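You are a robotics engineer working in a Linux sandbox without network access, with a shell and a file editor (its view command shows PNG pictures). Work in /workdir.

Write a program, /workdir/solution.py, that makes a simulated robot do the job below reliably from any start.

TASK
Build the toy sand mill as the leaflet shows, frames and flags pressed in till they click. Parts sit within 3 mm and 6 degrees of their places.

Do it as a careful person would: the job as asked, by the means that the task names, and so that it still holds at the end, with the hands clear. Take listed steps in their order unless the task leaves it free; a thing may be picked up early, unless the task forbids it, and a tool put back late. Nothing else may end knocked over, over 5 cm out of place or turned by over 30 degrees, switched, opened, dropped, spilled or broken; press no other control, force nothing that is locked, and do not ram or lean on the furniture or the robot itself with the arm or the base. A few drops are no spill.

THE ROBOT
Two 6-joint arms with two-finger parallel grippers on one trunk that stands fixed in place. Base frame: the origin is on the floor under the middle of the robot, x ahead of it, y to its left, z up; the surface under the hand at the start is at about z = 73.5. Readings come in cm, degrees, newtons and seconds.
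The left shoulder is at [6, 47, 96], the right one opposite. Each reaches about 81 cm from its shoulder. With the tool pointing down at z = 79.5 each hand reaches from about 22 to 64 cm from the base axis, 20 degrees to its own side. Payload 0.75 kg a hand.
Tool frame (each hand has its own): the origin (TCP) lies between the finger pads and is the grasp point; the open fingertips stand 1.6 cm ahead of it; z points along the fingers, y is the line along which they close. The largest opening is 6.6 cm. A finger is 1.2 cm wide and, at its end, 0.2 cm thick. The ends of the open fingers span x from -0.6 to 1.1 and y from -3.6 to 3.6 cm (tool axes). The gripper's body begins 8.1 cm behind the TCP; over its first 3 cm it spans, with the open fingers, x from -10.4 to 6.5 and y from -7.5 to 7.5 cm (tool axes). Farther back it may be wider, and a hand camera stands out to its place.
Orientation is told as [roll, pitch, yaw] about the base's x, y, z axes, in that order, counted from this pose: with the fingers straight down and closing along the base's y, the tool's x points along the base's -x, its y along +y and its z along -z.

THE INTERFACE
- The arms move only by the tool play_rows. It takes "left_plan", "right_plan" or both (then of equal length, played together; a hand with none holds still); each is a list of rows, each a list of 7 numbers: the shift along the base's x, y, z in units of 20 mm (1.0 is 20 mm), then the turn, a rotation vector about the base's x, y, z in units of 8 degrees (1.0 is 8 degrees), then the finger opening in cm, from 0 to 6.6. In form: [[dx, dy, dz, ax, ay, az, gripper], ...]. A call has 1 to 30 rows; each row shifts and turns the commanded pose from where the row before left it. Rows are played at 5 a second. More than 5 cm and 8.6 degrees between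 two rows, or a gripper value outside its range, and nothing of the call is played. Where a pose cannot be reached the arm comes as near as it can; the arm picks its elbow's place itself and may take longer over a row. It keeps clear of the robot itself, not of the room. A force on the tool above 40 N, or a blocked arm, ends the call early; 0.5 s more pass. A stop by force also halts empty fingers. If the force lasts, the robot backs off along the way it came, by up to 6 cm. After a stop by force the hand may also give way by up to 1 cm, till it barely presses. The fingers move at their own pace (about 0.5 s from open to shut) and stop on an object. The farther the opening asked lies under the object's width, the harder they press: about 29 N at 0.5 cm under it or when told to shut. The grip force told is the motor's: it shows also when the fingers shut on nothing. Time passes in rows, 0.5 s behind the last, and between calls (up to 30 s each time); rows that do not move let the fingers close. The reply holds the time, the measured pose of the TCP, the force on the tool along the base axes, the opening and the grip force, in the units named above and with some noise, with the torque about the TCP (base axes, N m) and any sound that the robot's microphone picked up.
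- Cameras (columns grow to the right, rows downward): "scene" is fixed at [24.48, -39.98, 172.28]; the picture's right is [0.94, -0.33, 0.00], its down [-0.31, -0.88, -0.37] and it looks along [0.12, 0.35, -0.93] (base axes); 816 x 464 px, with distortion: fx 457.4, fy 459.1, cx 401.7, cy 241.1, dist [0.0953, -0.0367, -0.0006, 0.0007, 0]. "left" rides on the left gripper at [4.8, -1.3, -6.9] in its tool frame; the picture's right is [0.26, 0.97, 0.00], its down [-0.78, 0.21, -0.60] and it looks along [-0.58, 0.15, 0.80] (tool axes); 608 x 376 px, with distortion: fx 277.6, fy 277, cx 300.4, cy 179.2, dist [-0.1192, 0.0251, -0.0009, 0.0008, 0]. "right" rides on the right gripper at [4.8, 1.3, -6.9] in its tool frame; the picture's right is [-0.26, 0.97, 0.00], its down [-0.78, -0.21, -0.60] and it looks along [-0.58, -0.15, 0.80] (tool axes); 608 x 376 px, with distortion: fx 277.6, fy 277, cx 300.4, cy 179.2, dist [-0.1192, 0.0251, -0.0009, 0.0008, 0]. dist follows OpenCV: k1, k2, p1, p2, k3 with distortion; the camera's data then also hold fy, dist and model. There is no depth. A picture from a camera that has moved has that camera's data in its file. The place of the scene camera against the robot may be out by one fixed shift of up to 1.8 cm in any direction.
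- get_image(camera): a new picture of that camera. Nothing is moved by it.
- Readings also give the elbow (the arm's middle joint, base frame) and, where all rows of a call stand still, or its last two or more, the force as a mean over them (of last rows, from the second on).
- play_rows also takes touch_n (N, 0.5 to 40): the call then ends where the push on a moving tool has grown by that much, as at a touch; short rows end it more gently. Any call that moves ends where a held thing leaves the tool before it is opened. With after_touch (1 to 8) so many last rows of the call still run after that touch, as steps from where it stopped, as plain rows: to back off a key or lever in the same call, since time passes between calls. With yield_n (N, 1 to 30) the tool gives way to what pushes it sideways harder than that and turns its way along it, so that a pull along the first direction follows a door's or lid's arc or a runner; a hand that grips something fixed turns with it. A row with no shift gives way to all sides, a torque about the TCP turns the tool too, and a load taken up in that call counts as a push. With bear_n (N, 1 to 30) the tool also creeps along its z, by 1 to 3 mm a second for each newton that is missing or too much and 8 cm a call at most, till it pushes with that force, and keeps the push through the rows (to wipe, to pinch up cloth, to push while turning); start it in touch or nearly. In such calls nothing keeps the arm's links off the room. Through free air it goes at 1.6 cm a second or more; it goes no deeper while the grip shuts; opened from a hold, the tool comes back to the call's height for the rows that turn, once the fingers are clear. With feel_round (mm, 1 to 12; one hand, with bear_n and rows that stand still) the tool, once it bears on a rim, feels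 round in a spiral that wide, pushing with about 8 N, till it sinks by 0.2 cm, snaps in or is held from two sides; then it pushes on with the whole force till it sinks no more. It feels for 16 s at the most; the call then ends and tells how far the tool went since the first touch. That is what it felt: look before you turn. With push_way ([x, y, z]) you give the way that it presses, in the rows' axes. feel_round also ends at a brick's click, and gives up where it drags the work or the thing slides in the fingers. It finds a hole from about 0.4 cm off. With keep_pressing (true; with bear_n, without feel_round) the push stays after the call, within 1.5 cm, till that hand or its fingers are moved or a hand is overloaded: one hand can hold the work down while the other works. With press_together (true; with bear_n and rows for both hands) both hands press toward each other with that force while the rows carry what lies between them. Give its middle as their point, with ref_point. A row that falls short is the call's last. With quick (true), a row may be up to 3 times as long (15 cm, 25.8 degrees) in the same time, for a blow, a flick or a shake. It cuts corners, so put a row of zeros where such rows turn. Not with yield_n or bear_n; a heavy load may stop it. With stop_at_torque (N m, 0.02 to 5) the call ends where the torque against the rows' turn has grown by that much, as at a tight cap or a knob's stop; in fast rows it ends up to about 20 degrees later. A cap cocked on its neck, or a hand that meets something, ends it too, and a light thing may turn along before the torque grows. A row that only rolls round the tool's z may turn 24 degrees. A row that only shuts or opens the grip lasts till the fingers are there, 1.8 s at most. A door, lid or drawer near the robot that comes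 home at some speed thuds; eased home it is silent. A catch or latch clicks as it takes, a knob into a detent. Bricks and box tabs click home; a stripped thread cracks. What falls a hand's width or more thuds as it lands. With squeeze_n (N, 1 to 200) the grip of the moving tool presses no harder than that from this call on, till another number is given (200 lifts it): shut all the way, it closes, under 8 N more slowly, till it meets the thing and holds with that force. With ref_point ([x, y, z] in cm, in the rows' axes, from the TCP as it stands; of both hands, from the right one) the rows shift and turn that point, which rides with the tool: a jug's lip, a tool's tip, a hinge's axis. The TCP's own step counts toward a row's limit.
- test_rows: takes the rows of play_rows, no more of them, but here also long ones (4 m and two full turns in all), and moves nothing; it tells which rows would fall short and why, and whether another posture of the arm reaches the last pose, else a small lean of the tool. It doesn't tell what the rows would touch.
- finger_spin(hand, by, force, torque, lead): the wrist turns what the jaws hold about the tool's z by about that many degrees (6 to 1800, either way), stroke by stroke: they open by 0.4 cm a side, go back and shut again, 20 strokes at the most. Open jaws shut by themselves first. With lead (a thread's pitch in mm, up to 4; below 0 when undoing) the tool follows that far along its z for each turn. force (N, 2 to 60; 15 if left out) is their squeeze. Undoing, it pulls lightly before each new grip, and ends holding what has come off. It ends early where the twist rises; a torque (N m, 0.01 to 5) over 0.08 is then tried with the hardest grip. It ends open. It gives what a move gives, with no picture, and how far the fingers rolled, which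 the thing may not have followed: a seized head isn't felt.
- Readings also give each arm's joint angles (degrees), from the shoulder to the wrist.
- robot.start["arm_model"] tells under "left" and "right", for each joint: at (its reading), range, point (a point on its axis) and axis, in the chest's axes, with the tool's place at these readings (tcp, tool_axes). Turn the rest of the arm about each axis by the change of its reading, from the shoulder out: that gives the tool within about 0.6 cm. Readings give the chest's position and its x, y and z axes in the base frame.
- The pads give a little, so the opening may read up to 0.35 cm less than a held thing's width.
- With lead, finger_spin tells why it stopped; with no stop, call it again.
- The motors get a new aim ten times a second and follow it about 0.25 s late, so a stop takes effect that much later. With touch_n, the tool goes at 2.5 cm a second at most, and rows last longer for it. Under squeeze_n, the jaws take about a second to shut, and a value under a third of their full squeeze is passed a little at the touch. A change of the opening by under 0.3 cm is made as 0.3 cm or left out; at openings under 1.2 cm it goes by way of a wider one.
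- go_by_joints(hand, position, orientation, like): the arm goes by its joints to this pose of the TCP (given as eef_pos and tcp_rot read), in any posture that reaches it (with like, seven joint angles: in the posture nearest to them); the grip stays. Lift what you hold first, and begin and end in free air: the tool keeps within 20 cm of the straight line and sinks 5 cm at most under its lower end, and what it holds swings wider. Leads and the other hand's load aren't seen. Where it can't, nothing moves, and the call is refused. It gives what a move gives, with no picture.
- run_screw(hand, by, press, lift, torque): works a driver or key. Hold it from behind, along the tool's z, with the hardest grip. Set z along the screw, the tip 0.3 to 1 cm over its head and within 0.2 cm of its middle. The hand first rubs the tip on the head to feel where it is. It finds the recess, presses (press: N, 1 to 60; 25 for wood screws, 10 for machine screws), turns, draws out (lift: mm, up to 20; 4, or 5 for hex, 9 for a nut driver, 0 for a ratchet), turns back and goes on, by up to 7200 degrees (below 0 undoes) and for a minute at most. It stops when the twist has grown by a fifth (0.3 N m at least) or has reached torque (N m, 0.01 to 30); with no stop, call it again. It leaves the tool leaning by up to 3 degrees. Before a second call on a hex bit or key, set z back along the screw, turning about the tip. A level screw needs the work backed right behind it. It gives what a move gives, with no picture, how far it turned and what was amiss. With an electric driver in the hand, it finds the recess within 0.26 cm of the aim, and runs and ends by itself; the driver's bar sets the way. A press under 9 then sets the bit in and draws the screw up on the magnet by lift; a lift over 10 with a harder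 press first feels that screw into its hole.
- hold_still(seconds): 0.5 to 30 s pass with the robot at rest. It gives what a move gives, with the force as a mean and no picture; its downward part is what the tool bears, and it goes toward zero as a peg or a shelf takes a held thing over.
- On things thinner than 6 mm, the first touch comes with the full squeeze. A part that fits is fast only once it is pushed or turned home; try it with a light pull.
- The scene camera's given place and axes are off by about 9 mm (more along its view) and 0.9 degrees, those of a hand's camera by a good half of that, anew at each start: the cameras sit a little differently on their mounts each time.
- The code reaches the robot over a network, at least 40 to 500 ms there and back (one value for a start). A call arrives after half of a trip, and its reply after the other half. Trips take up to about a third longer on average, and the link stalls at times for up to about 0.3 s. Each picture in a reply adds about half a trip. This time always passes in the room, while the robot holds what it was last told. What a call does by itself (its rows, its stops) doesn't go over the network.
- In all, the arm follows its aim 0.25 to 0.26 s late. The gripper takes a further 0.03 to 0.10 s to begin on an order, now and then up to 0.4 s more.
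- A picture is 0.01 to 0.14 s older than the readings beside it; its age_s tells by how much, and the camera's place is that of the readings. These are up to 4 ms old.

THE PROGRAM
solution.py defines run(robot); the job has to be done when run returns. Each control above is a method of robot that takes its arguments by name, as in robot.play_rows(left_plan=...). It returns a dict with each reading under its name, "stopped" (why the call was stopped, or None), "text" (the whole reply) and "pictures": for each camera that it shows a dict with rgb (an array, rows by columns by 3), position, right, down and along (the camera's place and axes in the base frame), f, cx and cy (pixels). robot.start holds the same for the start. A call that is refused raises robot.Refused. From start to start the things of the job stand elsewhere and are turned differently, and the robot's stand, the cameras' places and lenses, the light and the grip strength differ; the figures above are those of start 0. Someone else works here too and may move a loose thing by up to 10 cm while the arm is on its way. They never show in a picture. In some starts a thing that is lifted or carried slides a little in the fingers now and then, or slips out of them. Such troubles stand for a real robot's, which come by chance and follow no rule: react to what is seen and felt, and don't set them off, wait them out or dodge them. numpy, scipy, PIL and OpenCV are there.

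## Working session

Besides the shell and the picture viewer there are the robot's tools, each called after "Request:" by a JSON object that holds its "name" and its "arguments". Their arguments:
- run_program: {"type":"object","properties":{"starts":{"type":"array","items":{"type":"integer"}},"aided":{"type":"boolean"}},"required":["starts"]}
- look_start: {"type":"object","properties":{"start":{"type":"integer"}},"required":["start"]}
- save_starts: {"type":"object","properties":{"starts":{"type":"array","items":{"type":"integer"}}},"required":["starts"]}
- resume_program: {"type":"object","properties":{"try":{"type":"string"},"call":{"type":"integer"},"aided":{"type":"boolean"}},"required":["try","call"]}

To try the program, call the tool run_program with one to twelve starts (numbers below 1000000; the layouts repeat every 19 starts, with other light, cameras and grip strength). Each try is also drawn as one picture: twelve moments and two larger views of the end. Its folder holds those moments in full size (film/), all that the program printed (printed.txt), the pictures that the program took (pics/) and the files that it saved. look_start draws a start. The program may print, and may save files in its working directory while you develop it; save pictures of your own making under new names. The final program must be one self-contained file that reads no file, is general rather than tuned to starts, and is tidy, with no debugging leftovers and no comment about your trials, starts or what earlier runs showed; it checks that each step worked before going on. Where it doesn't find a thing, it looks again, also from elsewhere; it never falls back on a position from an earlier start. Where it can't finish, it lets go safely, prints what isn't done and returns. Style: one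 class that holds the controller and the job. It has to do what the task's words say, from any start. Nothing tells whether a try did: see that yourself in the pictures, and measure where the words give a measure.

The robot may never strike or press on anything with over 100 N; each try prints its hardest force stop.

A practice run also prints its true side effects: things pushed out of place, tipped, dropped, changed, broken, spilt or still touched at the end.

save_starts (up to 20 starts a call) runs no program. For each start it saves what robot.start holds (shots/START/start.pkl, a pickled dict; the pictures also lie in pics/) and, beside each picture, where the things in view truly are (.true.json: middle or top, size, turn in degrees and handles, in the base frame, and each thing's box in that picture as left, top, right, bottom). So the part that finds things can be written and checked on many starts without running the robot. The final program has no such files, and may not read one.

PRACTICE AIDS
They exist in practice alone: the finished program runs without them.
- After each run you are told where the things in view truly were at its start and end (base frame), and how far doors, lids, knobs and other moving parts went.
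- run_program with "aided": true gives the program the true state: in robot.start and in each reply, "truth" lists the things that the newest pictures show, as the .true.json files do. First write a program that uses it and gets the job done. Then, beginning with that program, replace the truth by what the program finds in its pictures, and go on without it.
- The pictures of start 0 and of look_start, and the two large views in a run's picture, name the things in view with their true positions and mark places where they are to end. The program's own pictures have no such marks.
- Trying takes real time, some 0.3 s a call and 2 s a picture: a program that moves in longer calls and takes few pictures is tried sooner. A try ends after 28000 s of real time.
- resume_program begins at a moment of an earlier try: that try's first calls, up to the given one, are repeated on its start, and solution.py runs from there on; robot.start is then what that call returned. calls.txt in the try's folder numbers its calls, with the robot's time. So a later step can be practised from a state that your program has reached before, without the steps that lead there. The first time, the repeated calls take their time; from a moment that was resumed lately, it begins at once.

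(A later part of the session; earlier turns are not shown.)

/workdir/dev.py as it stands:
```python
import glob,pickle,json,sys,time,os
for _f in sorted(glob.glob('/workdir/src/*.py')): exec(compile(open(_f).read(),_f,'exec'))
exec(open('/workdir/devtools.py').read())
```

```bash
cd /workdir && cat src/e_vision.py src/f_search.py
```

```text
# ------------------------------------------------------------------------------------ vision

# Hue, its tolerance and the least saturation of each plastic, after white balance.
HUES = {"pink": (333, 14, 0.22), "red": (358, 11, 0.40), "orange": (19, 6.5, 0.55), "yellow": (48, 8.5, 0.52),
        "blue": (219, 14, 0.38), "purple": (272, 22, 0.28), "wood": (31, 11, 0.22)}
# The same for glossy faces, which take on some of the colour of what they mirror.
GLEAMS = {"pink": (330, 45, 0.2), "red": (346, 24, 0.3), "orange": (26, 16, 0.62), "yellow": (55, 13, 0.42),
          "purple": (282, 38, 0.2)}
ALIKE = {"pink": ("pink", "red"), "red": ("pink", "red")}
PLASTICS = "pink", "red", "orange", "yellow", "green", "blue", "purple"


def soft(value, width):
    return np.clip(0.5 + value / width, 0, 1)


def white_of(rgb):
    """Colour of the brightest neutral surfaces in a picture."""
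    pixels = cv2.blur(rgb, (3, 3))[::2, ::2].reshape(-1, 3).astype(np.float32)
    pixels = pixels[pixels.min(1) > 0.72 * pixels.max(1)]
    pixels = pixels[pixels.max(1) < 253]
    return np.median(pixels[pixels[:, 0] >= np.percentile(pixels[:, 0], 88)], 0)


def make_view(picture, white, camera_pose):
    """A white-balanced picture with its lens and its pose.  Large black areas are hands, and blocked."""
    image = picture["rgb"].astype(np.float32) / white.astype(np.float32)
    view = SimpleNamespace(
        image=image, hsv=cv2.cvtColor(cv2.GaussianBlur(image, (0, 0), 0.7), cv2.COLOR_RGB2HSV), masks={},
        pose=camera_pose, stiffness=None, tools={}, size=np.array(image.shape[1::-1]),
        focal=np.array([picture["f"], picture.get("fy", picture["f"])]),
        centre=np.array([picture["cx"], picture["cy"]]), lens=np.array(picture.get("dist", np.zeros(5)), float))
    black = (colour_mask(view, "black") > 0.5) & (view.hsv[..., 1] < 0.45)
    view.blocked = cv2.dilate(cv2.erode(black.astype(np.float32), np.ones((7, 7))), np.ones((9, 9)))
    return view


def block_fingers(view, tool, width):
    """Marks the pixels that a hand's fingers cover."""
    for side in (-1, 1):
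        rings = [apply(inv(view.pose) @ tool, finger_ring(back, side, width)) for back in range(8)]
        for pair in zip(rings, rings[1:]):
            if np.vstack(pair)[:, 2].min() > 1:
                hull = cv2.convexHull(np.round(project(view, np.vstack(pair))).astype(np.int32))
                cv2.fillConvexPoly(view.blocked, hull, 1)
                cv2.polylines(view.blocked, [hull], True, 1, 3)


def hue_mask(view, middle, tolerance, least):
    hue, saturation, value = cv2.split(view.hsv)
    return (soft(tolerance - np.abs(wrap(hue - middle)), 3) * soft(saturation - least, 0.12)
            * soft(saturation * value - 0.08, 0.04))


def colour_mask(view, colour, pure=False):
    """How much each pixel looks like this colour, from 0 to 1.  That of white goes with the brightness."""
    if (colour, pure) not in view.masks:
        _, saturation, value = cv2.split(view.hsv)
        if colour == "black":
            mask = soft(0.38 - value, 0.08) * soft(0.10 - saturation * value, 0.03)
        elif colour == "white":
            mask = soft(0.22 - saturation, 0.1) * np.maximum(value - 0.3, 0) / 0.6
        elif colour == "green":
            red, green, blue = cv2.split(cv2.GaussianBlur(view.image, (0, 0), 0.7) + 0.02)
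            mask = (soft(0.76 - (red + blue) / 2 / green, 0.2) * soft(green / red - 0.97, 0.1)
                    * soft(green / blue - 1.15, 0.1))
        else:
            mask = hue_mask(view, *HUES[colour])
            if colour in GLEAMS and not pure:
                mask = np.maximum(mask, hue_mask(view, *GLEAMS[colour]))
        view.masks[colour, pure] = mask.astype(np.float32)
    return view.masks[colour, pure]


def project(view, points):
    """Pixels of points that are given in the camera's own axes."""
    xy = np.clip(points[..., :2] / np.maximum(points[..., 2:], 0.1), -3, 3)
    x, y = xy[..., 0], xy[..., 1]
    k1, k2, p1, p2, k3 = view.lens
    r2 = x * x + y * y
    gain = np.maximum(1 + r2 * (k1 + r2 * (k2 + r2 * k3)), 0.6)
    bent = np.stack([x * gain + 2 * p1 * x * y + p2 * (r2 + 2 * x * x),
                     y * gain + 2 * p2 * x * y + p1 * (r2 + 2 * y * y)], -1)
    return bent * view.focal + view.centre


def pixels_of(view, points):
    return project(view, apply(inv(view.pose), points))


def sample(image, pixels):
    """Values of an image at an array of pixels that has two or three axes."""
    grid = np.ascontiguousarray(pixels if pixels.ndim == 3 else pixels[None], np.float32)
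    if not grid.size:
        return np.zeros(pixels.shape[:-1] + image.shape[2:], np.float32)
    values = cv2.remap(image, grid, None, cv2.INTER_LINEAR, borderMode=cv2.BORDER_REPLICATE)
    return values if pixels.ndim == 3 else values[0]


def in_picture(view, pixels, margin=4):
    return ((pixels > margin) & (pixels < view.size - 1 - margin)).all(-1)


def screen_of(shape, relative):
    """The faces of a mesh that are turned to the camera, made ready for `behind`."""
    front = ((inv(relative)[:3, 3] - shape.anchors) * shape.normals).sum(1) > 0
    corners = apply(relative, shape.triangles[front[shape.owners]])
    sides = np.cross(np.roll(corners, -1, 1), np.roll(corners, -2, 1))
    volume = (sides[:, 0] * corners[:, 0]).sum(1)
    keep = np.abs(volume) > 1e-6
    flat = (corners[..., :2] / np.maximum(corners[..., 2:], 0.1)).reshape(-1, 2)
    return SimpleNamespace(
        front=front, low=flat.min(0, initial=9), high=flat.max(0, initial=-9),
        signs=-np.sign(volume[keep]).astype(np.float32),
        sides=(sides[keep] / volume[keep, None, None]).transpose(1, 0, 2).astype(np.float32))


def behind(screen, points):
    """Which of these points, in the camera's axes, the screen hides."""
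    flat = points[:, :2] / np.maximum(points[:, 2:], 0.1)
    near = np.flatnonzero(((flat > screen.low) & (flat < screen.high)).all(1))
    hidden = np.zeros(len(points), bool)
    a, b, c = screen.sides @ points[near].T.astype(np.float32)
    hidden[near] = screen.signs @ ((a > 0) & (b > 0) & (c > 0) & (a + b + c > 1.003)) > 0.5
    return hidden


def visible_edges(view, parts, spacing=4.0):
    """For each part, points on the edges that the camera sees, in the part's own axes."""
    relatives = [inv(view.pose) @ place_of(part, view) for part in parts]
    screens = [screen_of(part.kind.mesh, relative) for part, relative in zip(parts, relatives)]
    cores = [screen_of(part.kind.core, relative) for part, relative in zip(parts, relatives) if part.kind.core]
    found = []
    for part, relative, screen in zip(parts, relatives, screens):
        shape = part.kind.mesh
        first, second = screen.front[shape.first], screen.front[shape.second]
        edges = np.flatnonzero((first != second) & shape.convex | first & second & shape.sharp)
        start = np.where(first[edges, None], shape.start[edges], shape.end[edges])
        run = np.where(first[edges, None], shape.end[edges], shape.start[edges]) - start
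        ends = project(view, apply(relative, np.array([start, start + run])))
        length = np.minimum(norm(ends[1] - ends[0], axis=1), 600) + 1e-9
        total = np.cumsum(length)
        marks = np.arange(spacing / 2, length.sum() - 1e-6, spacing)
        index = np.searchsorted(total, marks)
        points = start[index] + run[index] * (1 - (total[index] - marks) / length[index])[:, None]
        along, rim = unit(run[index]), (first != second)[edges][index]
        seen = apply(relative, points)
        pixels = project(view, seen)
        keep = np.flatnonzero((seen[:, 2] > 2) & in_picture(view, pixels) & (sample(view.blocked, pixels) < 0.5))
        for other in screens + cores:
            keep = keep[~behind(other, seen[keep])]
        points, along, rim, seen = points[keep], along[keep], rim[keep], seen[keep]
        beside = 30 * (seen + unit(np.cross(seen, along @ relative[:3, :3].T)) * seen[:, 2:] * 2.5 / view.focal[0])
        outline = rim.copy()
        for other, cover in zip(parts, screens):
            if other.kind.colour in ALIKE.get(part.kind.colour, (part.kind.colour,)):
                outline[outline] = ~behind(cover, beside[outline])
        if part.kind.core:
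            outline[outline] = ~behind(screen_of(part.kind.core, relative), beside[outline])
        found.append(SimpleNamespace(part=part, points=points, along=along, rim=rim, outline=outline))
    return found


def edge_pixels(view, part, points, along):
    """Pixels of edge points and the edges' outward normals in the picture."""
    relative = inv(view.pose) @ place_of(part, view)
    pixels = project(view, apply(relative, points))
    tangent = unit(project(view, apply(relative, points + 0.01 * along)) - pixels)
    return pixels, np.c_[-tangent[:, 1], tangent[:, 0]]


def best_peak(response, steps, reach):
    """Place and height of each row's best local maximum, nearer ones preferred."""
    left, middle, right = response[:, :-2], response[:, 1:-1], response[:, 2:]
    steps = steps[1:-1]
    merit = np.where((middle >= left) & (middle > right), middle, 0) * np.exp(-0.7 * (steps / reach) ** 2)
    rows, best = np.arange(len(merit)), merit.argmax(1)
    a, b, c = left[rows, best], middle[rows, best], right[rows, best]
    fraction = np.clip(0.5 * (a - c) / np.minimum(a - 2 * b + c, -1e-9), -0.5, 0.5)
    return steps[best] + fraction * (steps[1] - steps[0]), np.where(merit[rows, best] > 0, b, 0)


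def colour_steps(view, colour, pixels, normals, reach):
    """Distance along each normal to where the part's colour ends, with a weight."""
    steps = np.arange(-reach - 3.0, reach + 4.0)
    line = pixels[:, None] + normals[:, None] * steps[:, None]
    mask = sample(colour_mask(view, colour), line)
    beyond = np.maximum(mask, sample(view.blocked, line))
    response = 0.6 * (mask[:, 1:-3] - beyond[:, 3:-1]) + 0.4 * (mask[:, :-4] - beyond[:, 4:])
    distance, height = best_peak(response, steps[2:-2], reach)
    return distance, soft(height - 0.4, 0.4)


def sharp_steps(view, colour, pixels, normals, rim, reach):
    """Distance along each normal to the nearest clear edge on the part's colour, with a weight."""
    steps = np.arange(-reach - 1.0, reach + 1.1, 0.5)
    line = pixels[:, None] + normals[:, None] * steps[:, None]
    tangents = np.c_[normals[:, 1], -normals[:, 0]][:, None]
    colours = sum(sample(view.image, line + k * tangents) for k in (-1.2, 0, 1.2)) / 3
    colours = cv2.GaussianBlur(colours, (5, 1), 0.9, borderType=cv2.BORDER_REPLICATE)
    distance, height = best_peak(norm(colours[:, 2:] - colours[:, :-2], axis=2), steps[1:-1], reach)
    mask = colour_mask(view, colour)
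    inner, outer = (pixels + normals * (distance[:, None] + k) for k in (-2.0, 2.0))
    belongs = np.maximum(sample(mask, inner), sample(mask, outer) * ~rim)
    return distance, soft(belongs - 0.35, 0.4) * soft(height - 0.055, 0.07) * np.where(rim, 1.0, 0.6)


def loosen(each, shift, rotation, prior=None):
    """Frees a view or a part for the next fit, with these spreads, each one number or three."""
    each.prior = each.pose if prior is None else prior
    each.stiffness = np.diag(1 / np.r_[np.broadcast_to(shift, 3), np.broadcast_to(rotation, 3)] ** 2)


def measure(view, edges, reach):
    """Where the picture shows the edges of one part, as pixels with normals and weights."""
    part = edges.part
    coarse = reach > 4
    pick = edges.outline if coarse and part.kind.colour != "white" else np.ones(len(edges.points), bool)
    points = edges.points[pick]
    if not len(points):
        return None
    pixels, normals = edge_pixels(view, part, points, edges.along[pick])
    if coarse and part.kind.colour != "white":
        distance, weight = colour_steps(view, part.kind.colour, pixels, normals, reach)
    else:
        distance, weight = sharp_steps(view, part.kind.colour, pixels, normals, edges.rim[pick], reach)
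    return SimpleNamespace(view=view, part=part, points=points, normals=normals, weight=weight, error=distance,
                           outline=edges.outline[pick], target=pixels + normals * distance[:, None])


def adjust(free, matches, scale):
    """One robust Gauss-Newton step for the free poses.  Returns their information matrix."""
    slot = {id(each): slice(6 * k, 6 * k + 6) for k, each in enumerate(free)}
    matrix, vector = np.zeros((6 * len(free), 6 * len(free))), np.zeros(6 * len(free))
    for each in free:
        matrix[slot[id(each)], slot[id(each)]] = each.stiffness
        vector[slot[id(each)]] = each.stiffness @ offset(each.pose, each.prior)
    for match in matches:
        view, part = match.view, match.part
        world = apply(place_of(part, view), match.points)
        pixels = pixels_of(view, world[None] + np.vstack([0 * Z, 0.01 * np.eye(3)])[:, None])
        slope = ((pixels[1:] - pixels[0]) * match.normals).sum(2).T / 0.01
        match.error = ((match.target - pixels[0]) * match.normals).sum(1)
        weight = match.weight / (1 + (match.error / scale) ** 2) ** 2 / scale ** 2
        blocks = []
        for each, outer, sign in ((part, carrier_of(part, view), 1), (part.base, pose(), 1), (view, pose(), -1)):
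            if id(each) in slot:
                lever = np.radians(np.cross(world - (outer @ each.pose)[:3, 3], slope))
                blocks.append((slot[id(each)], sign * np.c_[slope @ outer[:3, :3], lever @ outer[:3, :3]]))
        for rows, a in blocks:
            vector[rows] += a.T @ (weight * match.error)
            for columns, b in blocks:
                matrix[rows, columns] += a.T @ (weight[:, None] * b)
    step = np.linalg.solve(matrix, vector)
    for each in free:
        each.pose = moved(each.pose, *step[slot[id(each)]].reshape(2, 3))
    return matrix


def fit(views, parts, reaches=(12, 7, 4, 2.5, 2), spacing=4.0):
    """Moves the loosened views and parts till the meshes' edges lie on those in the pictures.

    Leaves in each view and part `support`, the count of its outline points that were found, `score`,
    their share, and `detail`, a like measure for the inner edges.  The loosened ones also get
    `spread`, the covariance of their pose.
    """
    free = [each for each in (*views, *parts) if each.stiffness is not None]
    for reach in reaches:
        matches = [measure(view, edges, reach) for view in views for edges in visible_edges(view, parts, spacing)]
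        matches = [match for match in matches if match]
        for factor in (1.0, 0.7, 0.55):
            matrix = adjust(free, matches, reach * factor)
    spread = np.linalg.inv(matrix)
    for k, each in enumerate(free):
        each.spread, each.stiffness = spread[6 * k:6 * k + 6, 6 * k:6 * k + 6], None
    for each in (*views, *parts):
        own = [match for match in matches if match.view is each or match.part is each]
        found = np.concatenate([[]] + [(m.weight > 0.3) & (np.abs(m.error) < 1.2) for m in own])
        outline = np.concatenate([[]] + [m.outline for m in own])
        each.support = found @ outline
        each.score, each.detail = np.array([each.support, (found - 0.3) @ (1 - outline)]) / max(outline.sum(), 8)


def best_shift(view, edge_sets, reach):
    """The shift in pixels that lays the outlines best on their colours, and how well (up to 1)."""
    steps = np.arange(-reach, reach + 1, 2.0)
    shifts = np.stack(np.meshgrid(steps, steps), -1).reshape(-1, 1, 2)
    merit, count = np.zeros(len(shifts)), 0
    for edges in edge_sets:
        pick = edges.outline
        pixels, normals = edge_pixels(view, edges.part, edges.points[pick], edges.along[pick])
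        mask = colour_mask(view, edges.part.kind.colour)
        merit += (sample(mask, shifts + pixels - 3 * normals) - sample(mask, shifts + pixels + 3 * normals)).sum(1)
        count += len(pixels)
    merit *= 1 - 0.15 * (norm(shifts[:, 0], axis=1) / max(reach, 1)) ** 2
    return shifts[merit.argmax(), 0], merit.max() / max(count, 15)


# ------------------------------------------------------------------------------------ search
# Parts are looked for in a plan of the table: columns go along x, rows along y.

CELL, PLAN_LEVEL, PLAN_CORNER, PLAN_SIZE = 0.2, TABLE + 1.2, np.array([10.0, -70.0]), (360, 680)
TABLE_TOP = np.array([[18.0, -64.0], [69.0, 58.0]])     # Where a part can lie within the arms' reach.


def cells_of(view, points):
    """Where in the plan the camera sees these points."""
    rays = points - view.pose[:3, 3]
    flat = view.pose[:2, 3] + rays[:, :2] * (PLAN_LEVEL - view.pose[2, 3]) / np.minimum(rays[:, 2:], -1)
    return (flat - PLAN_CORNER) / CELL


def silhouette(view, shape, place, flatten, canvas):
    """Draws a mesh filled on the canvas; `flatten` takes its points there."""
    corners = np.round(16 * flatten(apply(place, shape.corners))).astype(np.int32)
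    for face in np.flatnonzero(((apply(inv(place), view.pose[:3, 3]) - shape.anchors) * shape.normals).sum(1) > 0):
        cv2.fillPoly(canvas, [corners[shape.cuts[face]:shape.cuts[face + 1]]], 1, shift=4)
    return canvas


def cover(view, parts):
    """The pixels that these parts take."""
    canvas = np.zeros_like(view.blocked)
    for part in parts:
        if apply(inv(view.pose), middle_of(part))[2] > 3:
            silhouette(view, part.kind.mesh, place_of(part, view), lambda points: pixels_of(view, points), canvas)
    return canvas


def evidence(view, colour, others, level, pure=False):
    """The pixels that show a colour to this level, and those in which nothing else is in the way."""
    in_the_way = [other for other in others if other.kind.colour not in ("wood", "blue")]
    hidden = np.maximum(view.blocked, cv2.dilate(cover(view, in_the_way), np.ones((5, 5))))
    if colour in ("wood", "blue"):
        hidden = np.max([hidden] + [colour_mask(view, plastic, True) for plastic in PLASTICS], 0)
    mask = soft(colour_mask(view, colour, pure) - level, 0.1)
    alike = cover(view, [other for other in others if other.kind.colour in ALIKE.get(colour, (colour,))])
    mask *= 1 - np.maximum(view.blocked, cv2.dilate(alike, np.ones((5, 5))))
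    return mask, np.maximum(1 - hidden, mask)


def overlap(view, part, others):
    """How well a part's silhouette agrees with its colour in a view, and the share of it that is in sight."""
    shape, level = cover(view, [part]), 0.5
    if part.kind.colour == "white" and shape.any():
        level = max(0.8 * float(np.percentile(colour_mask(view, "white")[shape > 0], 60)), level)
    mask, free = evidence(view, part.kind.colour, others, level)
    both, around = (shape * mask).sum(), (cv2.dilate(shape, np.ones((11, 11))) * mask).sum()
    inside = in_picture(view, pixels_of(view, apply(place_of(part, view), part.kind.cloud[::5])), 0).mean()
    return both / ((shape * free).sum() + around - both + 1), inside * (shape * free).sum() / (shape.sum() + 1)


def resting_poses(its_kind, step):
    """Ways in which a part may lie on the table at x = y = 0, each with the number of its rest."""
    for number, rest in enumerate(its_kind.rests):
        level = norm(rest) % 180 == 0
        yaws = range(0, 180 if level and its_kind.flips else 360, 360 if level and its_kind.axis is Z else step)
        for yaw in range(-24, 25, 6) if its_kind.colour == "wood" else yaws:
            rotation = turn(yaw * Z) @ turn(rest)
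            yield number, pose((TABLE - (its_kind.mesh.corners @ rotation[2]).min()) * Z, rotation)


def patches(view, its_kind, others, region):
    """Patches of a kind's colour, each as the plan of the colour, the plan of what is in sight, and its cell.

    White is common in the room, so it is tried at many levels, and only patches with a hole count.
    """
    grid = np.stack(np.meshgrid(*(np.arange(2, size, 5) for size in PLAN_SIZE)), -1) * CELL + PLAN_CORNER
    pixels = pixels_of(view, np.dstack([grid, np.full(grid.shape[:2], PLAN_LEVEL)]))
    pixels = cv2.resize(pixels.astype(np.float32), PLAN_SIZE)
    size = np.prod(np.sort(its_kind.mesh.high - its_kind.mesh.low)[1:]) / CELL ** 2
    white = its_kind.colour == "white"
    least, most = (0.4 * size, 1.8 * size) if white else (0.08 * size, 4 * size)
    for level in np.arange(0.6, 1.4, 0.13).tolist() if white else (0.5,):
        mask, free = (cv2.remap(image, pixels, None, cv2.INTER_LINEAR)
                      for image in evidence(view, its_kind.colour, others, level, True))
        _, labels, stats, middles = cv2.connectedComponentsWithStats((mask > 0.5).astype(np.uint8))
        areas = stats[:, cv2.CC_STAT_AREA]
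        for label in np.flatnonzero((least < areas) & (areas < most)):
            spot = np.r_[middles[label] * CELL + PLAN_CORNER, PLAN_LEVEL]
            if (spot[:2] < region[0]).any() or (spot[:2] > region[1]).any() or angle(view.pose[:3, 3] - spot, Z) > 50:
                continue
            if white:
                contours = cv2.findContours((labels == label).astype(np.uint8), cv2.RETR_LIST, cv2.CHAIN_APPROX_SIMPLE)[0]
                if not any(1 < cv2.contourArea(contour) * CELL ** 2 < 7 for contour in contours):
                    continue
            yield mask, free, middles[label].round()


def guesses(view, its_kind, others, region):
    """Poses at which a part of this kind would explain a patch of its colour."""
    shape, half = its_kind.mesh, 22
    cells = max(0.68 * norm(shape.high - shape.low) / CELL / half, 1)     # Of the plan, to one of the template.
    for mask, free, cell in patches(view, its_kind, others, region):
        spot = np.r_[cell * CELL + PLAN_CORNER, PLAN_LEVEL]
        window = np.c_[cells * np.eye(2), cell - 1.5 * half * cells]
        colour, sight = (cv2.warpAffine(image, window, (3 * half + 1,) * 2, flags=cv2.WARP_INVERSE_MAP | cv2.INTER_LINEAR)
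                         for image in (mask, free))
        for rest, place in resting_poses(its_kind, 12):
            centre, ray = apply(place, shape.middle), view.pose[:3, 3] - spot
            place = moved(place, spot + ray * (centre[2] + 0.7 - spot[2]) / ray[2] - centre)
            form = silhouette(view, shape, place, lambda points: 3 * ((cells_of(view, points) - cell) / cells + half) + 1,
                              np.zeros((6 * half + 3,) * 2, np.float32))
            form = cv2.resize(form, (2 * half + 1,) * 2, interpolation=cv2.INTER_AREA)
            both, seen, around = (cv2.matchTemplate(image, template, cv2.TM_CCORR) for image, template in (
                (colour, form), (sight, form), (colour, cv2.dilate(form, np.ones((7, 7))))))
            _, merit, _, where = cv2.minMaxLoc(both / (0.8 * seen + 0.2 * form.sum() + around - both))
            place = moved(place, np.r_[(np.array(where) - half / 2) * cells * CELL, 0])
            yield SimpleNamespace(merit=merit, pose=place, rest=rest, view=view)


def refine(part, views, others, reaches=(10, 6, 4, 3, 2)):
    """Fits a part that lies still to several views, as the last of them has it, and rates the fit."""
    views = [copy(view) for view in views]
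    for view in views[:-1]:
        loosen(view, 0.12, 0.35)
    loosen(part, 1.0, 10)
    fit(views, [part], reaches, 2.5 if part.kind.grips else 5.0)
    agreement, in_sight = np.array([overlap(view, part, others) for view in views]).T
    part.merit = part.score * (agreement @ in_sight) / max(in_sight.sum(), 0.8)
    part.last_merit = views[-1].score * agreement[-1]


def search(views, its_kind, others, region=TABLE_TOP):
    """The best find of a part of this kind in these views, or None."""
    tried, finds = [], []
    options = [guess for view in views for guess in guesses(view, its_kind, others, region)]
    options.sort(key=lambda guess: -guess.merit)
    for guess in options:
        if guess.merit < max(0.35, options[0].merit - 0.25):
            break
        rivals = [misfit(its_kind, guess.pose, other.pose) for other in tried if other.rest == guess.rest]
        if len(rivals) > 2 or any(shift < 1.5 and rotation < 20 for shift, rotation in rivals):
            continue
        tried.append(guess)
        part = thing(its_kind, guess.pose)
        refine(part, [guess.view], others, (24, 16) * (its_kind.colour in ("wood", "blue")) + (10, 6, 4, 3, 2))
        sights = sorted(((overlap(view, part, others)[1], k) for k, view in enumerate(views) if view is not guess.view))
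        more = [views[k] for in_sight, k in sights[-3:] if in_sight > 0.5]
        if more:
            refine(part, more + [guess.view], others)
        finds.append(part)
    return max(finds, key=likelihood, default=None)


def likelihood(find):
    """For choosing between finds: inner edges count, and so do lying low and standing upright."""
    bottom = apply(find.pose, find.kind.mesh.corners)[:, 2].min() - TABLE
    afloat = np.clip(max(bottom - 2.0, -0.4 - bottom), 0, 1.5)
    return find.merit * (1 + 0.7 * find.detail / max(find.score, 0.3)) * (1 + 0.1 * (find.pose[2, 2] > 0.9) - 0.2 * afloat)


def convincing(find):
    return find is not None and find.merit > 0.33 and find.detail > 0
```

```bash
cd /workdir && cat tmp/ins.py tmp/jd.py tmp/j3.py; grep -n "" runs/014_start4/log.txt | sed -n 60,150p | cut -c1-200
```

```text
# insertion traces in (outward, tangential, up): python tmp/ins.py RUNGLOB
import sys,re,glob,numpy as np
def vec(l): return np.array(re.search(r'\[([^\]]*)\]',l).group(1).split(),float)
rows=[]
for f in sorted(glob.glob(f'/workdir/runs/{sys.argv[1]}/log.txt')):
    tr=[];sink=[];mode=0;hand="x"
    for l in open(f):
        if l.startswith(' plan'): name=re.search(r'\] ([a-z ]+) \[',l).group(1); hand='l' if ' left ' in l else 'r'; via='via' in l
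        elif l.startswith('  travel') and '] %s ['%hand in l: p=vec(l.split('] %s '%hand)[1]); q=vec(l.split(' q ')[1])
        elif l.startswith('     at'): (sink if mode else tr).append(vec(l))
        elif l.startswith('   creep'): mode=1; e0=vec(l.split(']',1)[1])
        elif l.startswith('  insert') or l.startswith('MISHAP'):
            if mode and sink:
                o=p[:2]-(6,47 if hand=='l' else -47); o/=np.linalg.norm(o); M=np.array([[o[0],o[1],0],[-o[1],o[0],0],[0,0,1]])
                F=lambda v:'%3d %3d %3d'%tuple(np.round(100*(M@v)))
                rows.append((name+'*'*via,'%s %s q3=%4d %s e0 %s | %s || %s'%(f.split('start')[1].split('/')[0].rjust(2),hand,q[3],'ok  ' if '] True' in l else 'MISS',F(e0),' |'.join(F(v) for v in tr[-1:]),' |'.join(F(v) for v in sink[:3]+sink[-1:]))))
            tr=[];sink=[];mode=0
for n,r in sorted(rows,key=lambda r:r[0]):
    if len(sys.argv)<3 or any(a in n for a in sys.argv[2:]): print(n[:8].ljust(8),r)
# joint data of runs -> tmp/jd.pkl
import sys; sys.path.insert(0,'/workdir')
from dev import *
out=[]
for d in sorted(sum((glob.glob(f'/workdir/runs/{a}') for a in sys.argv[1:]),[])):
    R=load(d); T=MillBuilder.told_tool
    cmd={h:pose(T(R[0][2],h)[:3,3],DOWN) for h in SIDE}; prev=R[0][2]; ok={h:True for h in SIDE}
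    for i,(n,kw,o) in enumerate(R[1:],1):
        if n=='go_by_joints':
            cmd[kw['hand']]=pose(kw['position'],Rotation.from_euler('xyz',kw['orientation'],degrees=True).as_matrix()@DOWN)
        if n=='play_rows':
            h='left' if 'left_plan' in kw else 'right'; c0=cmd[h]; C=[]
            for r in kw[h+'_plan']:
                s=np.array(r[:6])*ROW; cmd[h]=moved(cmd[h],s[:3],s[3:]); C.append(inverse(h,cmd[h]))
            if not o['stopped'] and all(c is not None for c in C) and inverse(h,c0) is not None:
                out.append(NS(run=d.split('/')[-1],i=i,h=h,c0=inverse(h,c0),C=np.array(C),c1=C[-1],q0=inverse(h,T(prev,h)),q1=inverse(h,T(o,h)),t0=prev['time'],t1=o['time'],rot=norm(offset(c0,cmd[h])[3:]),w=o[h+'_width'],grip=kw[h+'_plan'][-1][6],F=np.array(o[h+'_wrist_force']),
                   oq0=inverse(OTHER[h],T(prev,OTHER[h])),oq1=inverse(OTHER[h],T(o,OTHER[h])),oc=inverse(OTHER[h],cmd[OTHER[h]])))
        if 'left_eef_pos' in o: prev=o
pickle.dump(out,open('/workdir/tmp/jd.pkl','wb')); print(len(out))
import sys; sys.path.insert(0,'/workdir')
from dev import *
D=pickle.load(open('tmp/jd.pkl','rb'))
for d in D:
    if d.run==sys.argv[1] and int(sys.argv[2])<=d.i<int(sys.argv[3]): print(d.i,d.h[0],len(d.C),'%.1f'%(d.t1-d.t0),'T' if d.rot<1e-3 else ' ',' '.join('%5.2f %5.2f %5.2f |'%x for x in zip(d.c1-d.c0,d.q1-d.q0,d.c1-d.q1)))
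60:  fit#5 cup  s0.63 n44 [ 0.38 -0.28 -0.88 -0.54  1.04 -1.18] | views [0.63]
61:  travel [54 t102 cpu64] l [46.  10.9 80.7] yaw-30 tilt11 roll-0 q [43. 40. 80. -4. 49. 14.] err 0.4 0.5
62:  fit#6 cup  s0.89 n176 [-0.34  0.18  0.83 -0.47  1.94 -0.26] | views [0.85 0.92]
63:    nudge [ 0.06 -0.05 -0.11  0.44  0.38 -0.19]
64:    nudge [ 0.1  -0.04 -0.06  0.21  0.12  0.52]
65:    nudge [-0.08  0.09 -0.03  0.38  0.18 -0.23]
66:    nudge [ 0.07  0.05  0.06 -0.06 -0.05  0.04]
67:  fit#7 cup held s1.00 n74 [-0.03 -0.11  0.03 -0.03 -0.14  0.49] | views [1.]
68:  travel [65 t118 cpu64] l [36.1 -3.4 79. ] yaw-32 tilt10 roll1 q [61. 54. 57. -7. 61. 32.] err 0.7 0.9
69:  travel [66 t121 cpu65] r [ 35.8 -15.8  83.6] yaw90 tilt30 roll0 q [ 35.  18. 117.  45.  34. -90.] err 0.5 0.9
70:  fit#8 cup held s0.75 n90 [ 0.02 -0.01 -0.03 -0.05  0.23 -0.34] | base s1.00 [ 0.13 -0.07  0.12 -0.24  0.46 -0.48] | views [0.97 0.9 ]
71:    nudge [-0.2  -0.12 -0.03  0.38  0.31 -0.21]
72:  fit#9 cup held s0.58 n68 [-0.01 -0.    0.    0.47  0.22 -1.02] | base s0.99 [-0.02  0.01 -0.02 -0.08 -0.02  0.01] | views [0.92 0.85]
73:    nudge [-0.15 -0.04 -0.02  0.39  0.6   0.25]
74:     at [-0.21 -0.08  0.81]
75:     at [ 0.03 -0.12  0.65]
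76:     at [ 0.14 -0.14  0.66]
77:     at [ 0.19 -0.18  0.66]
78:   creep [76 t128 cpu65] 4 [ 0.44 -0.32 -0.25] [-0.13  0.09 -0.01  0.88  0.87  0.38]
79:     at [ 0.2  -0.24  0.56]
80:     at [ 0.2  -0.26  0.51]
81:     at [ 0.2  -0.2   0.04]
82:   push [79 t131 cpu65] [-0.  -0.  -2.5] [ 0.01  0.06  0.04 -0.    0.01 -0.03] [5.8, -8.4, 7.0] w 4.0
83:     at [ 0.16 -0.17  0.06]
84:   push [80 t132 cpu65] [0. 0. 0.] [-0.04  0.03  0.02  0.04  0.08  0.2 ] [-2.8, 4.7, -0.3] w 4.0
85:  insert [80 t132 cpu65] True False
86:  fit#10 cup  s0.68 n86 [ 0.1   0.09 -0.02  0.07 -1.3   0.07] | base s0.99 [ 0.06 -0.09  0.01 -0.04  0.1  -0.02] | views [0.89 0.91]
87: placed [84 t137 cpu65] cup [0.16 0.16] [-0.13  0.09  0.45] [   0.     0.2 -134.3] TRUE [-0.07  0.07  1.3 ] y32 t0 basin [37.1, -4.4, 74.3] 134.0
88:STEP 1 red frame [84 t137 cpu65]
89: plan [84 t137 cpu66] red frame [53.89 28.06 79.35] left [53.9 28.  82.7] yaw-90 tilt20 roll-1 w 4.4 direct
90:  travel [86 t145 cpu66] l [51.2 30.8 89.2] yaw-60 tilt-0 roll0 q [ 19.  29.  80.   0.  71. -40.] err 0.6 0.7
91:  fit#11 red frame  s0.71 n89 [-0.14  0.11  0.14 -0.05 -0.2   0.43] | views [0.71]
92:  fit#12 red frame  s0.72 n91 [-0.13  0.1   0.12 -0.04 -0.17  0.48] | views [0.72]
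93:  travel [88 t147 cpu67] l [52.8 27.9 87.4] yaw-89 tilt20 roll-0 q [ 15.  32.  82.  21.  62. -83.] err 0.1 0.4
94:  fit#13 red frame  s0.80 n257 [-0.02  0.    0.08 -0.01 -0.17 -0.18] | views [0.73 0.84]
95:    nudge [ 0.13 -0.03  0.19 -0.53 -0.65  0.09]
96:    nudge [ 0.05  0.07 -0.19 -0.28 -0.37  0.  ]
97:    nudge [-0.07  0.01 -0.08 -0.47 -0.22  0.38]
98:    nudge [-0.05 -0.   -0.07 -0.34 -0.29 -0.04]
99:  fit#14 red frame held s0.81 n137 [-0.08  0.08  0.02  0.04 -0.1   0.26] | views [0.81]
100:  travel [98 t162 cpu68] l [39.2 -6.5 85.5] yaw-45 tilt20 roll0 q [60. 51. 52. -5. 59. 16.] err 0.5 1.0
101:  travel [99 t166 cpu68] r [ 38.9 -20.4  82.6] yaw90 tilt40 roll0 q [  22.   22.  119.   64.   41. -119.] err 0.4 0.7
102:  fit#15 red frame held s0.84 n241 [ 0.   -0.    0.   -0.06 -0.01 -0.13] | base s0.96 [-0.06  0.03  0.03  0.29  0.45  0.14] | views [0.89 0.89]
103:    nudge [-0.12 -0.22  0.3   0.45  0.3  -0.18]
104:    nudge [ 0.15 -0.23  0.07  0.1   0.08  0.04]
105:  fit#16 red frame held s0.91 n256 [ 0.    0.01 -0.   -0.08  0.02 -0.13] | base s0.95 [ 0.03 -0.   -0.01  0.01 -0.03  0.01] | views [0.9  0.93]
106:    nudge [-0.03  0.03  0.14  0.73  0.63  0.08]
107:     at [ 0.04 -0.13  1.12]
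108:     at [ 0.06 -0.15  1.11]
109:     at [ 0.03 -0.09  1.  ]
110:   creep [109 t173 cpu68] 3 [ 0.57 -0.23 -0.09] [0.02 0.01 0.05 0.99 0.92 0.07]
111:     at [ 0.11 -0.23  0.94]
112:     at [ 0.16 -0.23  0.37]
113:     at [ 0.15 -0.14  0.07]
114:   push [112 t176 cpu68] [-0. -0. -3.] [0.01 0.05 0.07 0.27 0.15 0.04] [-2.3, 3.6, 6.6] w 4.29
115:  !! [113 t177 cpu68] ['heard: snap']
116:     at [ 0.18 -0.15 -0.04]
117:   push [113 t177 cpu68] [-0. -0. -8.] [ 0.02  0.06 -0.04  0.14  0.02 -0.09] [3.6, -7.1, 13.1] w 4.29
118:     at [ 0.17 -0.21  0.19]
119:   push [114 t178 cpu68] [0. 0. 0.] [ 0.   -0.07  0.23  0.07  0.06  0.04] [-9.6, 14.5, -1.3] w 4.29
120:  insert [114 t178 cpu68] True True
121:  fit#17 red frame  s0.90 n237 [-0.04 -0.   -0.03 -0.02  0.03  0.28] | base s0.92 [ 0.06 -0.14 -0.04 -0.22 -0.31 -0.26] | views [0.85 0.93]
122: placed [118 t183 cpu69] red frame [0.04 0.28] [-4.24 -0.    1.57] [-0.   0.   0.3] TRUE [-4.24  0.07  5.6 ] y-180 t0 [  3.56 -25.4    6.1 ] y136 t0 basin [37.1, -4.5, 74.3] 134.0
123:STEP 2 red frame [118 t183 cpu69]
124: plan [118 t183 cpu69] red frame [53.66 16.28 79.52] left [53.7 16.  82.8] yaw-89 tilt-0 roll0 w 4.4 direct
125:  travel [119 t186 cpu69] l [51.  19.  89.4] yaw-59 tilt-0 roll0 q [ 31.  40.  61.   0.  79. -27.] err 0.5 0.7
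126:  fit#18 red frame  s0.65 n82 [-0.13  0.05 -0.01 -0.16  0.63 -0.05] | views [0.65]
127:  fit#19 red frame  s0.61 n79 [-0.13  0.05  0.   -0.2   0.59 -0.03] | views [0.61]
128:  travel [121 t188 cpu70] l [52.9 16.3 87.3] yaw-89 tilt-0 roll-0 q [ 34.  49.  49.  -0.  83. -56.] err 0.5 0.8
129:  fit#20 red frame  s0.61 n187 [-0.03  0.08  0.07  0.03 -0.41 -0.13] | views [0.61 0.61]
130:    nudge [-0.42  0.04  0.15  0.22  0.35 -0.07]
131:    nudge [ 0.24  0.03  0.37 -0.44 -0.76  0.03]
132:    nudge [-0.07 -0.07  0.11 -0.16 -0.37  0.02]
133:    nudge [-0.25  0.18 -0.49  0.33  0.65  0.02]
134:    nudge [ 0.18 -0.12  0.01 -0.03 -0.08  0.13]
135:    nudge [ 0.09 -0.02 -0.02  0.09 -0.06 -0.23]
136:  fit#21 red frame held s0.78 n93 [-0.01  0.01 -0.32 -0.25  0.24 -0.25] | views [0.78]
137:  travel [133 t204 cpu70] l [33.5 -0.7 85.6] yaw-46 tilt0 roll-0 q [60. 47. 56.  0. 77. 14.] err 0.3 0.4
138:  travel [134 t205 cpu71] r [ 33.1 -14.5  82.6] yaw90 tilt40 roll0 q [  36.   19.  124.   73.   32. -116.] err 0.2 0.9
139:  fit#22 red frame held s0.93 n172 [ 0.01 -0.   -0.05 -0.07 -0.21 -0.04] | base s0.94 [-0.01 -0.02 -0.01 -0.05  0.31 -0.02] | views [0.84 0.97]
140:    nudge [ 0.12 -0.14  0.23 -0.07  0.07 -0.06]
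141:  fit#23 red frame held s0.95 n173 [ 0.01 -0.    0.01  0.04  0.19 -0.09] | base s0.98 [-0.01 -0.02 -0.01 -0.21  0.19 -0.03] | views [0.87 0.98]
142:    nudge [-0.13 -0.16  0.11  0.29  0.5  -0.03]
143:     at [-0.15 -0.03  1.14]
144:     at [ 0.12 -0.12  1.09]
145:     at [ 0.13 -0.13  1.09]
146:     at [ 0.14 -0.13  1.09]
147:   creep [144 t212 cpu71] 4 [ 0.46 -0.45 -0.12] [-0.08  0.03 -0.04  0.69  0.64 -0.07]
148:     at [ 0.13 -0.01  0.51]
149:     at [ 0.28 -0.26  0.39]
150:     at [ 0.27 -0.22  0.09]
```

```bash
cd /workdir && python tmp/j3.py 014_start4 65 81; echo; python tmp/j3.py 014_start4 98 116; echo;  python tmp/j3.py 014_start4 121 150
```

```text
65 l 12 3.1   17.93 18.19 -0.29 | 12.15 10.86 -0.03 | -20.99 -20.67 -0.13 | -3.46 -3.38 -0.07 | 10.90 10.98 -1.48 | 17.08 16.76  0.40 |
66 r 14 3.5   16.79 16.50  0.26 | 36.51 34.87  1.03 |  3.86  5.02 -0.36 | 46.17 44.96  0.98 | -49.32 -49.28 -0.97 | -92.29 -90.75 -0.97 |
69 l 2 1.4   -0.87 -1.15  0.01 |  1.45  1.04  0.32 | -1.35 -0.77 -0.65 |  0.72  0.78 -0.11 | -1.51 -1.70 -1.06 | -1.60 -1.35  0.15 |
72 l 2 1.4    0.07 -0.00  0.07 |  1.18  1.46  0.04 | -1.17 -1.74 -0.08 | -0.83 -0.77 -0.17 | -0.30  0.04 -1.40 | -1.00 -1.12  0.28 |
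73 l 2 1.0 T -0.13  0.02 -0.09 |  0.90  0.71  0.24 | -1.51 -1.19 -0.39 |  0.05 -0.06 -0.05 |  0.60  0.18 -0.99 | -0.19  0.02  0.07 |
74 l 2 1.0 T -0.21 -0.23 -0.07 |  0.48  0.51  0.21 | -0.67 -0.70 -0.37 |  0.05  0.17 -0.17 |  0.18  0.12 -0.93 | -0.24 -0.42  0.25 |
75 l 2 0.9 T -0.04 -0.08 -0.03 | -0.02  0.20 -0.01 |  0.03 -0.43  0.09 |  0.01  0.02 -0.19 | -0.01  0.22 -1.16 | -0.04 -0.10  0.31 |
76 l 2 1.0 T  0.04 -0.03  0.04 | -0.21 -0.05 -0.17 |  0.44  0.13  0.39 | -0.02 -0.01 -0.19 | -0.22 -0.31 -1.08 |  0.06 -0.03  0.39 |
77 l 3 1.2 T  0.00  0.01  0.03 |  0.33  0.02  0.14 |  0.00  0.20  0.19 | -0.01 -0.02 -0.18 | -0.33 -0.44 -0.97 |  0.02  0.03  0.39 |
78 l 3 1.2 T  0.00  0.01  0.02 |  0.33  0.09  0.38 |  0.00 -0.09  0.28 | -0.01 -0.00 -0.19 | -0.33 -0.01 -1.29 |  0.02  0.01  0.40 |
79 l 3 1.1    0.04 -0.04  0.10 |  0.60  0.34  0.64 |  0.41  0.25  0.44 |  0.21 -0.01  0.03 | -0.01 -0.60 -0.71 |  0.10 -0.01  0.51 |
80 l 3 1.2   -0.04  0.02  0.04 | -1.26 -0.06 -0.56 | -0.36  0.07  0.01 | -0.06  0.01 -0.05 | -0.28  0.09 -1.08 | -0.07  0.21  0.22 |

98 l 27 6.3   44.96 45.05 -0.01 | 17.28 15.55  0.13 | -29.66 -29.83  0.01 | -27.56 -26.88 -0.58 | -1.93 -1.81 -1.07 | 100.86 99.98  1.02 |
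99 r 16 4.0    3.96  3.59  0.49 | 39.53 38.37  0.70 |  7.48  8.04 -0.11 | 65.07 63.48  1.39 | -42.97 -43.14 -0.79 | -120.83 -119.43 -1.11 |
102 l 2 1.6   -0.72 -0.64 -0.06 |  1.45  1.55 -0.02 | -1.08 -0.85 -0.33 | -0.16 -0.49 -0.26 | -0.86 -0.61 -1.16 |  0.01  0.61  0.44 |
103 l 1 0.8    0.48  0.20  0.22 | -0.51 -0.04 -0.48 | -0.57 -0.46 -0.44 |  0.27  0.07 -0.06 |  1.23  0.91 -0.84 | -0.36 -0.13  0.21 |
106 l 2 1.4   -0.70 -0.36 -0.12 |  1.91  1.50 -0.07 | -1.36 -1.53 -0.27 | -0.09 -0.01 -0.13 | -1.29 -0.87 -1.26 | -0.54 -0.49  0.17 |
107 l 2 1.0 T -0.22 -0.26 -0.07 |  0.92  0.99 -0.14 | -1.70 -1.78 -0.19 |  0.11 -0.04  0.02 |  0.77  0.30 -0.79 | -0.29 -0.28  0.16 |
108 l 2 1.0 T -0.03 -0.01 -0.10 | -0.06  0.09 -0.28 |  0.23 -0.16  0.19 |  0.01  0.00  0.02 | -0.17  0.07 -1.03 | -0.03 -0.01  0.14 |
109 l 2 0.9 T -0.03 -0.02 -0.11 | -0.15  0.00 -0.43 |  0.40  0.19  0.40 |  0.01  0.04 -0.00 | -0.25 -0.10 -1.18 | -0.02 -0.02  0.14 |
110 l 3 1.2 T -0.00 -0.00 -0.10 |  0.52  0.11 -0.01 |  0.00 -0.02  0.42 | -0.01  0.02 -0.03 | -0.52 -0.40 -1.30 |  0.02 -0.03  0.19 |
111 l 3 1.2 T  0.00 -0.02 -0.08 |  0.52  0.62 -0.11 |  0.00 -0.15  0.57 | -0.01 -0.08  0.04 | -0.52 -0.35 -1.47 |  0.02  0.05  0.17 |
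112 l 3 1.2    0.14 -0.03  0.09 |  0.85  0.39  0.35 |  0.41 -0.25  1.23 | -0.14 -0.01 -0.09 |  0.47  0.17 -1.18 |  0.27  0.00  0.44 |
113 l 3 1.2    0.00 -0.01  0.10 |  0.75 -0.11  1.22 |  0.62  0.48  1.37 |  0.13 -0.03  0.07 |  0.33 -0.56 -0.29 |  0.00 -0.09  0.53 |
114 l 3 1.1   -0.04  0.03  0.03 | -1.94  0.13 -0.86 | -1.32 -0.73  0.77 | -0.23  0.03 -0.19 | -0.66  0.70 -1.64 | -0.14  0.00  0.38 |
115 l 2 1.2 T  0.00  0.01  0.01 |  0.00  0.01 -0.86 |  0.00 -0.02  0.80 |  0.00  0.04 -0.23 |  0.00 -0.10 -1.54 |  0.00  0.08  0.30 |

121 l 5 2.3    1.95  2.27  0.04 | 10.51  8.87 -0.34 | -12.69 -11.58  0.60 | -0.69 -0.46 -0.33 |  3.30  3.50 -1.59 | -28.95 -28.88 -0.14 |
123 l 2 1.6   -0.75 -0.66 -0.05 |  0.74  1.03 -0.63 |  0.18 -0.41  1.19 |  0.16 -0.02 -0.16 | -1.71 -1.69 -1.61 |  0.16 -0.22  0.24 |
124 l 1 0.7    0.44  0.34  0.05 | -1.69 -0.12 -2.21 |  0.82  0.66  1.35 |  0.12  0.06 -0.10 |  1.13  0.75 -1.22 |  0.23  0.23  0.23 |
125 l 1 0.8   -0.37 -0.26 -0.06 | -0.19 -0.06 -2.34 | -0.39 -0.40  1.36 | -0.21  0.01 -0.32 | -0.92 -0.03 -2.11 | -0.37 -0.25  0.10 |
126 l 4 1.4    0.22  0.16 -0.00 |  4.03  2.08 -0.39 | -0.71 -0.78  1.42 |  0.10 -0.15 -0.07 | -2.08 -2.42 -1.77 |  0.27  0.20  0.17 |
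127 l 2 1.1   -0.07 -0.05 -0.02 |  0.74  0.04  0.30 |  0.94  2.26  0.10 |  0.07  0.10 -0.09 | -0.56 -1.50 -0.83 | -0.08 -0.18  0.28 |
128 l 1 0.7    0.02  0.00  0.00 |  0.38  0.69  0.00 | -0.27 -0.20  0.04 | -0.04  0.09 -0.23 | -1.14 -0.56 -1.41 |  0.29  0.35  0.22 |
129 l 2 1.2 T  0.00 -0.00  0.01 |  0.00  0.06 -0.06 |  0.00 -0.12  0.16 |  0.00 -0.00 -0.23 |  0.00  0.06 -1.47 |  0.00  0.00  0.22 |
130 l 3 1.2   -0.01 -0.07  0.07 | -0.75  0.01 -0.83 |  0.33 -0.63  1.11 |  0.05  0.02 -0.20 |  0.48  0.84 -1.83 | -0.11 -0.04  0.15 |
131 l 6 1.8   -0.06 -0.03  0.04 | -1.98 -0.32 -2.49 | -3.10 -3.13  1.14 |  0.03 -0.07 -0.10 |  4.68  4.45 -1.61 | -0.04  0.01  0.11 |
133 l 18 4.5   26.74 27.06 -0.28 | -3.48 -5.55 -0.42 |  9.75  9.72  1.17 |  0.45  0.30  0.05 | -5.85 -5.83 -1.63 | 69.57 69.59  0.09 |
134 r 3 1.4   13.42 13.80  0.03 | -4.31 -3.40 -0.45 |  5.15  4.62  0.05 | 10.00  8.97  1.87 | -8.27 -8.39 -0.39 |  1.56  2.78 -1.92 |
137 l 3 1.7   -0.74 -0.73 -0.28 |  1.85  1.66 -0.21 | -0.93 -0.15  0.23 |  0.56  0.50  0.06 | -1.08 -0.89 -1.48 | -0.74 -0.51 -0.10 |
140 l 2 1.6   -0.47 -0.60 -0.15 |  0.79  0.73 -0.15 | -0.83 -0.63  0.04 |  0.07  0.01  0.12 | -0.73 -0.88 -1.34 | -0.67 -0.76 -0.02 |
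141 l 2 0.9 T -0.09 -0.07 -0.18 |  1.02  0.68  0.20 | -1.81 -1.23 -0.54 | -0.01  0.10  0.01 |  0.79  0.12 -0.66 | -0.03 -0.08  0.03 |
142 l 2 1.0 T -0.13 -0.18 -0.13 |  0.45  0.63  0.01 | -0.70 -1.11 -0.14 | -0.00 -0.01  0.01 |  0.26  0.49 -0.89 | -0.11 -0.15  0.07 |
143 l 2 1.0 T  0.04 -0.00 -0.08 | -0.12  0.04 -0.14 |  0.30 -0.07  0.23 |  0.00 -0.00  0.02 | -0.18  0.03 -1.11 |  0.03 -0.00  0.09 |
144 l 2 1.0 T  0.04 -0.01 -0.03 | -0.15  0.01 -0.31 |  0.37 -0.03  0.63 |  0.00 -0.00  0.02 | -0.21  0.01 -1.33 |  0.03 -0.01  0.13 |
145 l 3 1.1 T  0.00 -0.04  0.01 |  0.54  0.52 -0.29 |  0.00  0.12  0.50 |  0.01 -0.02  0.05 | -0.53 -0.32 -1.55 | -0.04 -0.16  0.25 |
146 l 3 1.2 T  0.00  0.00  0.01 |  0.54  0.18  0.06 |  0.00 -0.11  0.61 |  0.01 -0.01  0.08 | -0.53 -0.59 -1.50 | -0.04  0.07  0.14 |
147 l 3 1.2   -0.05 -0.00 -0.04 |  0.47 -0.02  0.55 |  0.77  0.63  0.75 | -0.11 -0.01 -0.02 | -0.03 -0.72 -0.82 |  0.05  0.05  0.14 |
148 l 3 1.2    0.00 -0.01 -0.03 |  0.67 -0.01  1.22 |  0.51  0.05  1.20 | -0.03  0.00 -0.05 |  0.04 -0.05 -0.73 | -0.00 -0.01  0.15 |
149 l 3 1.2    0.00 -0.01 -0.02 |  0.53 -0.06  1.81 |  0.40  0.33  1.27 | -0.02  0.01 -0.08 |  0.03 -0.27 -0.43 | -0.00 -0.03  0.18 |
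```

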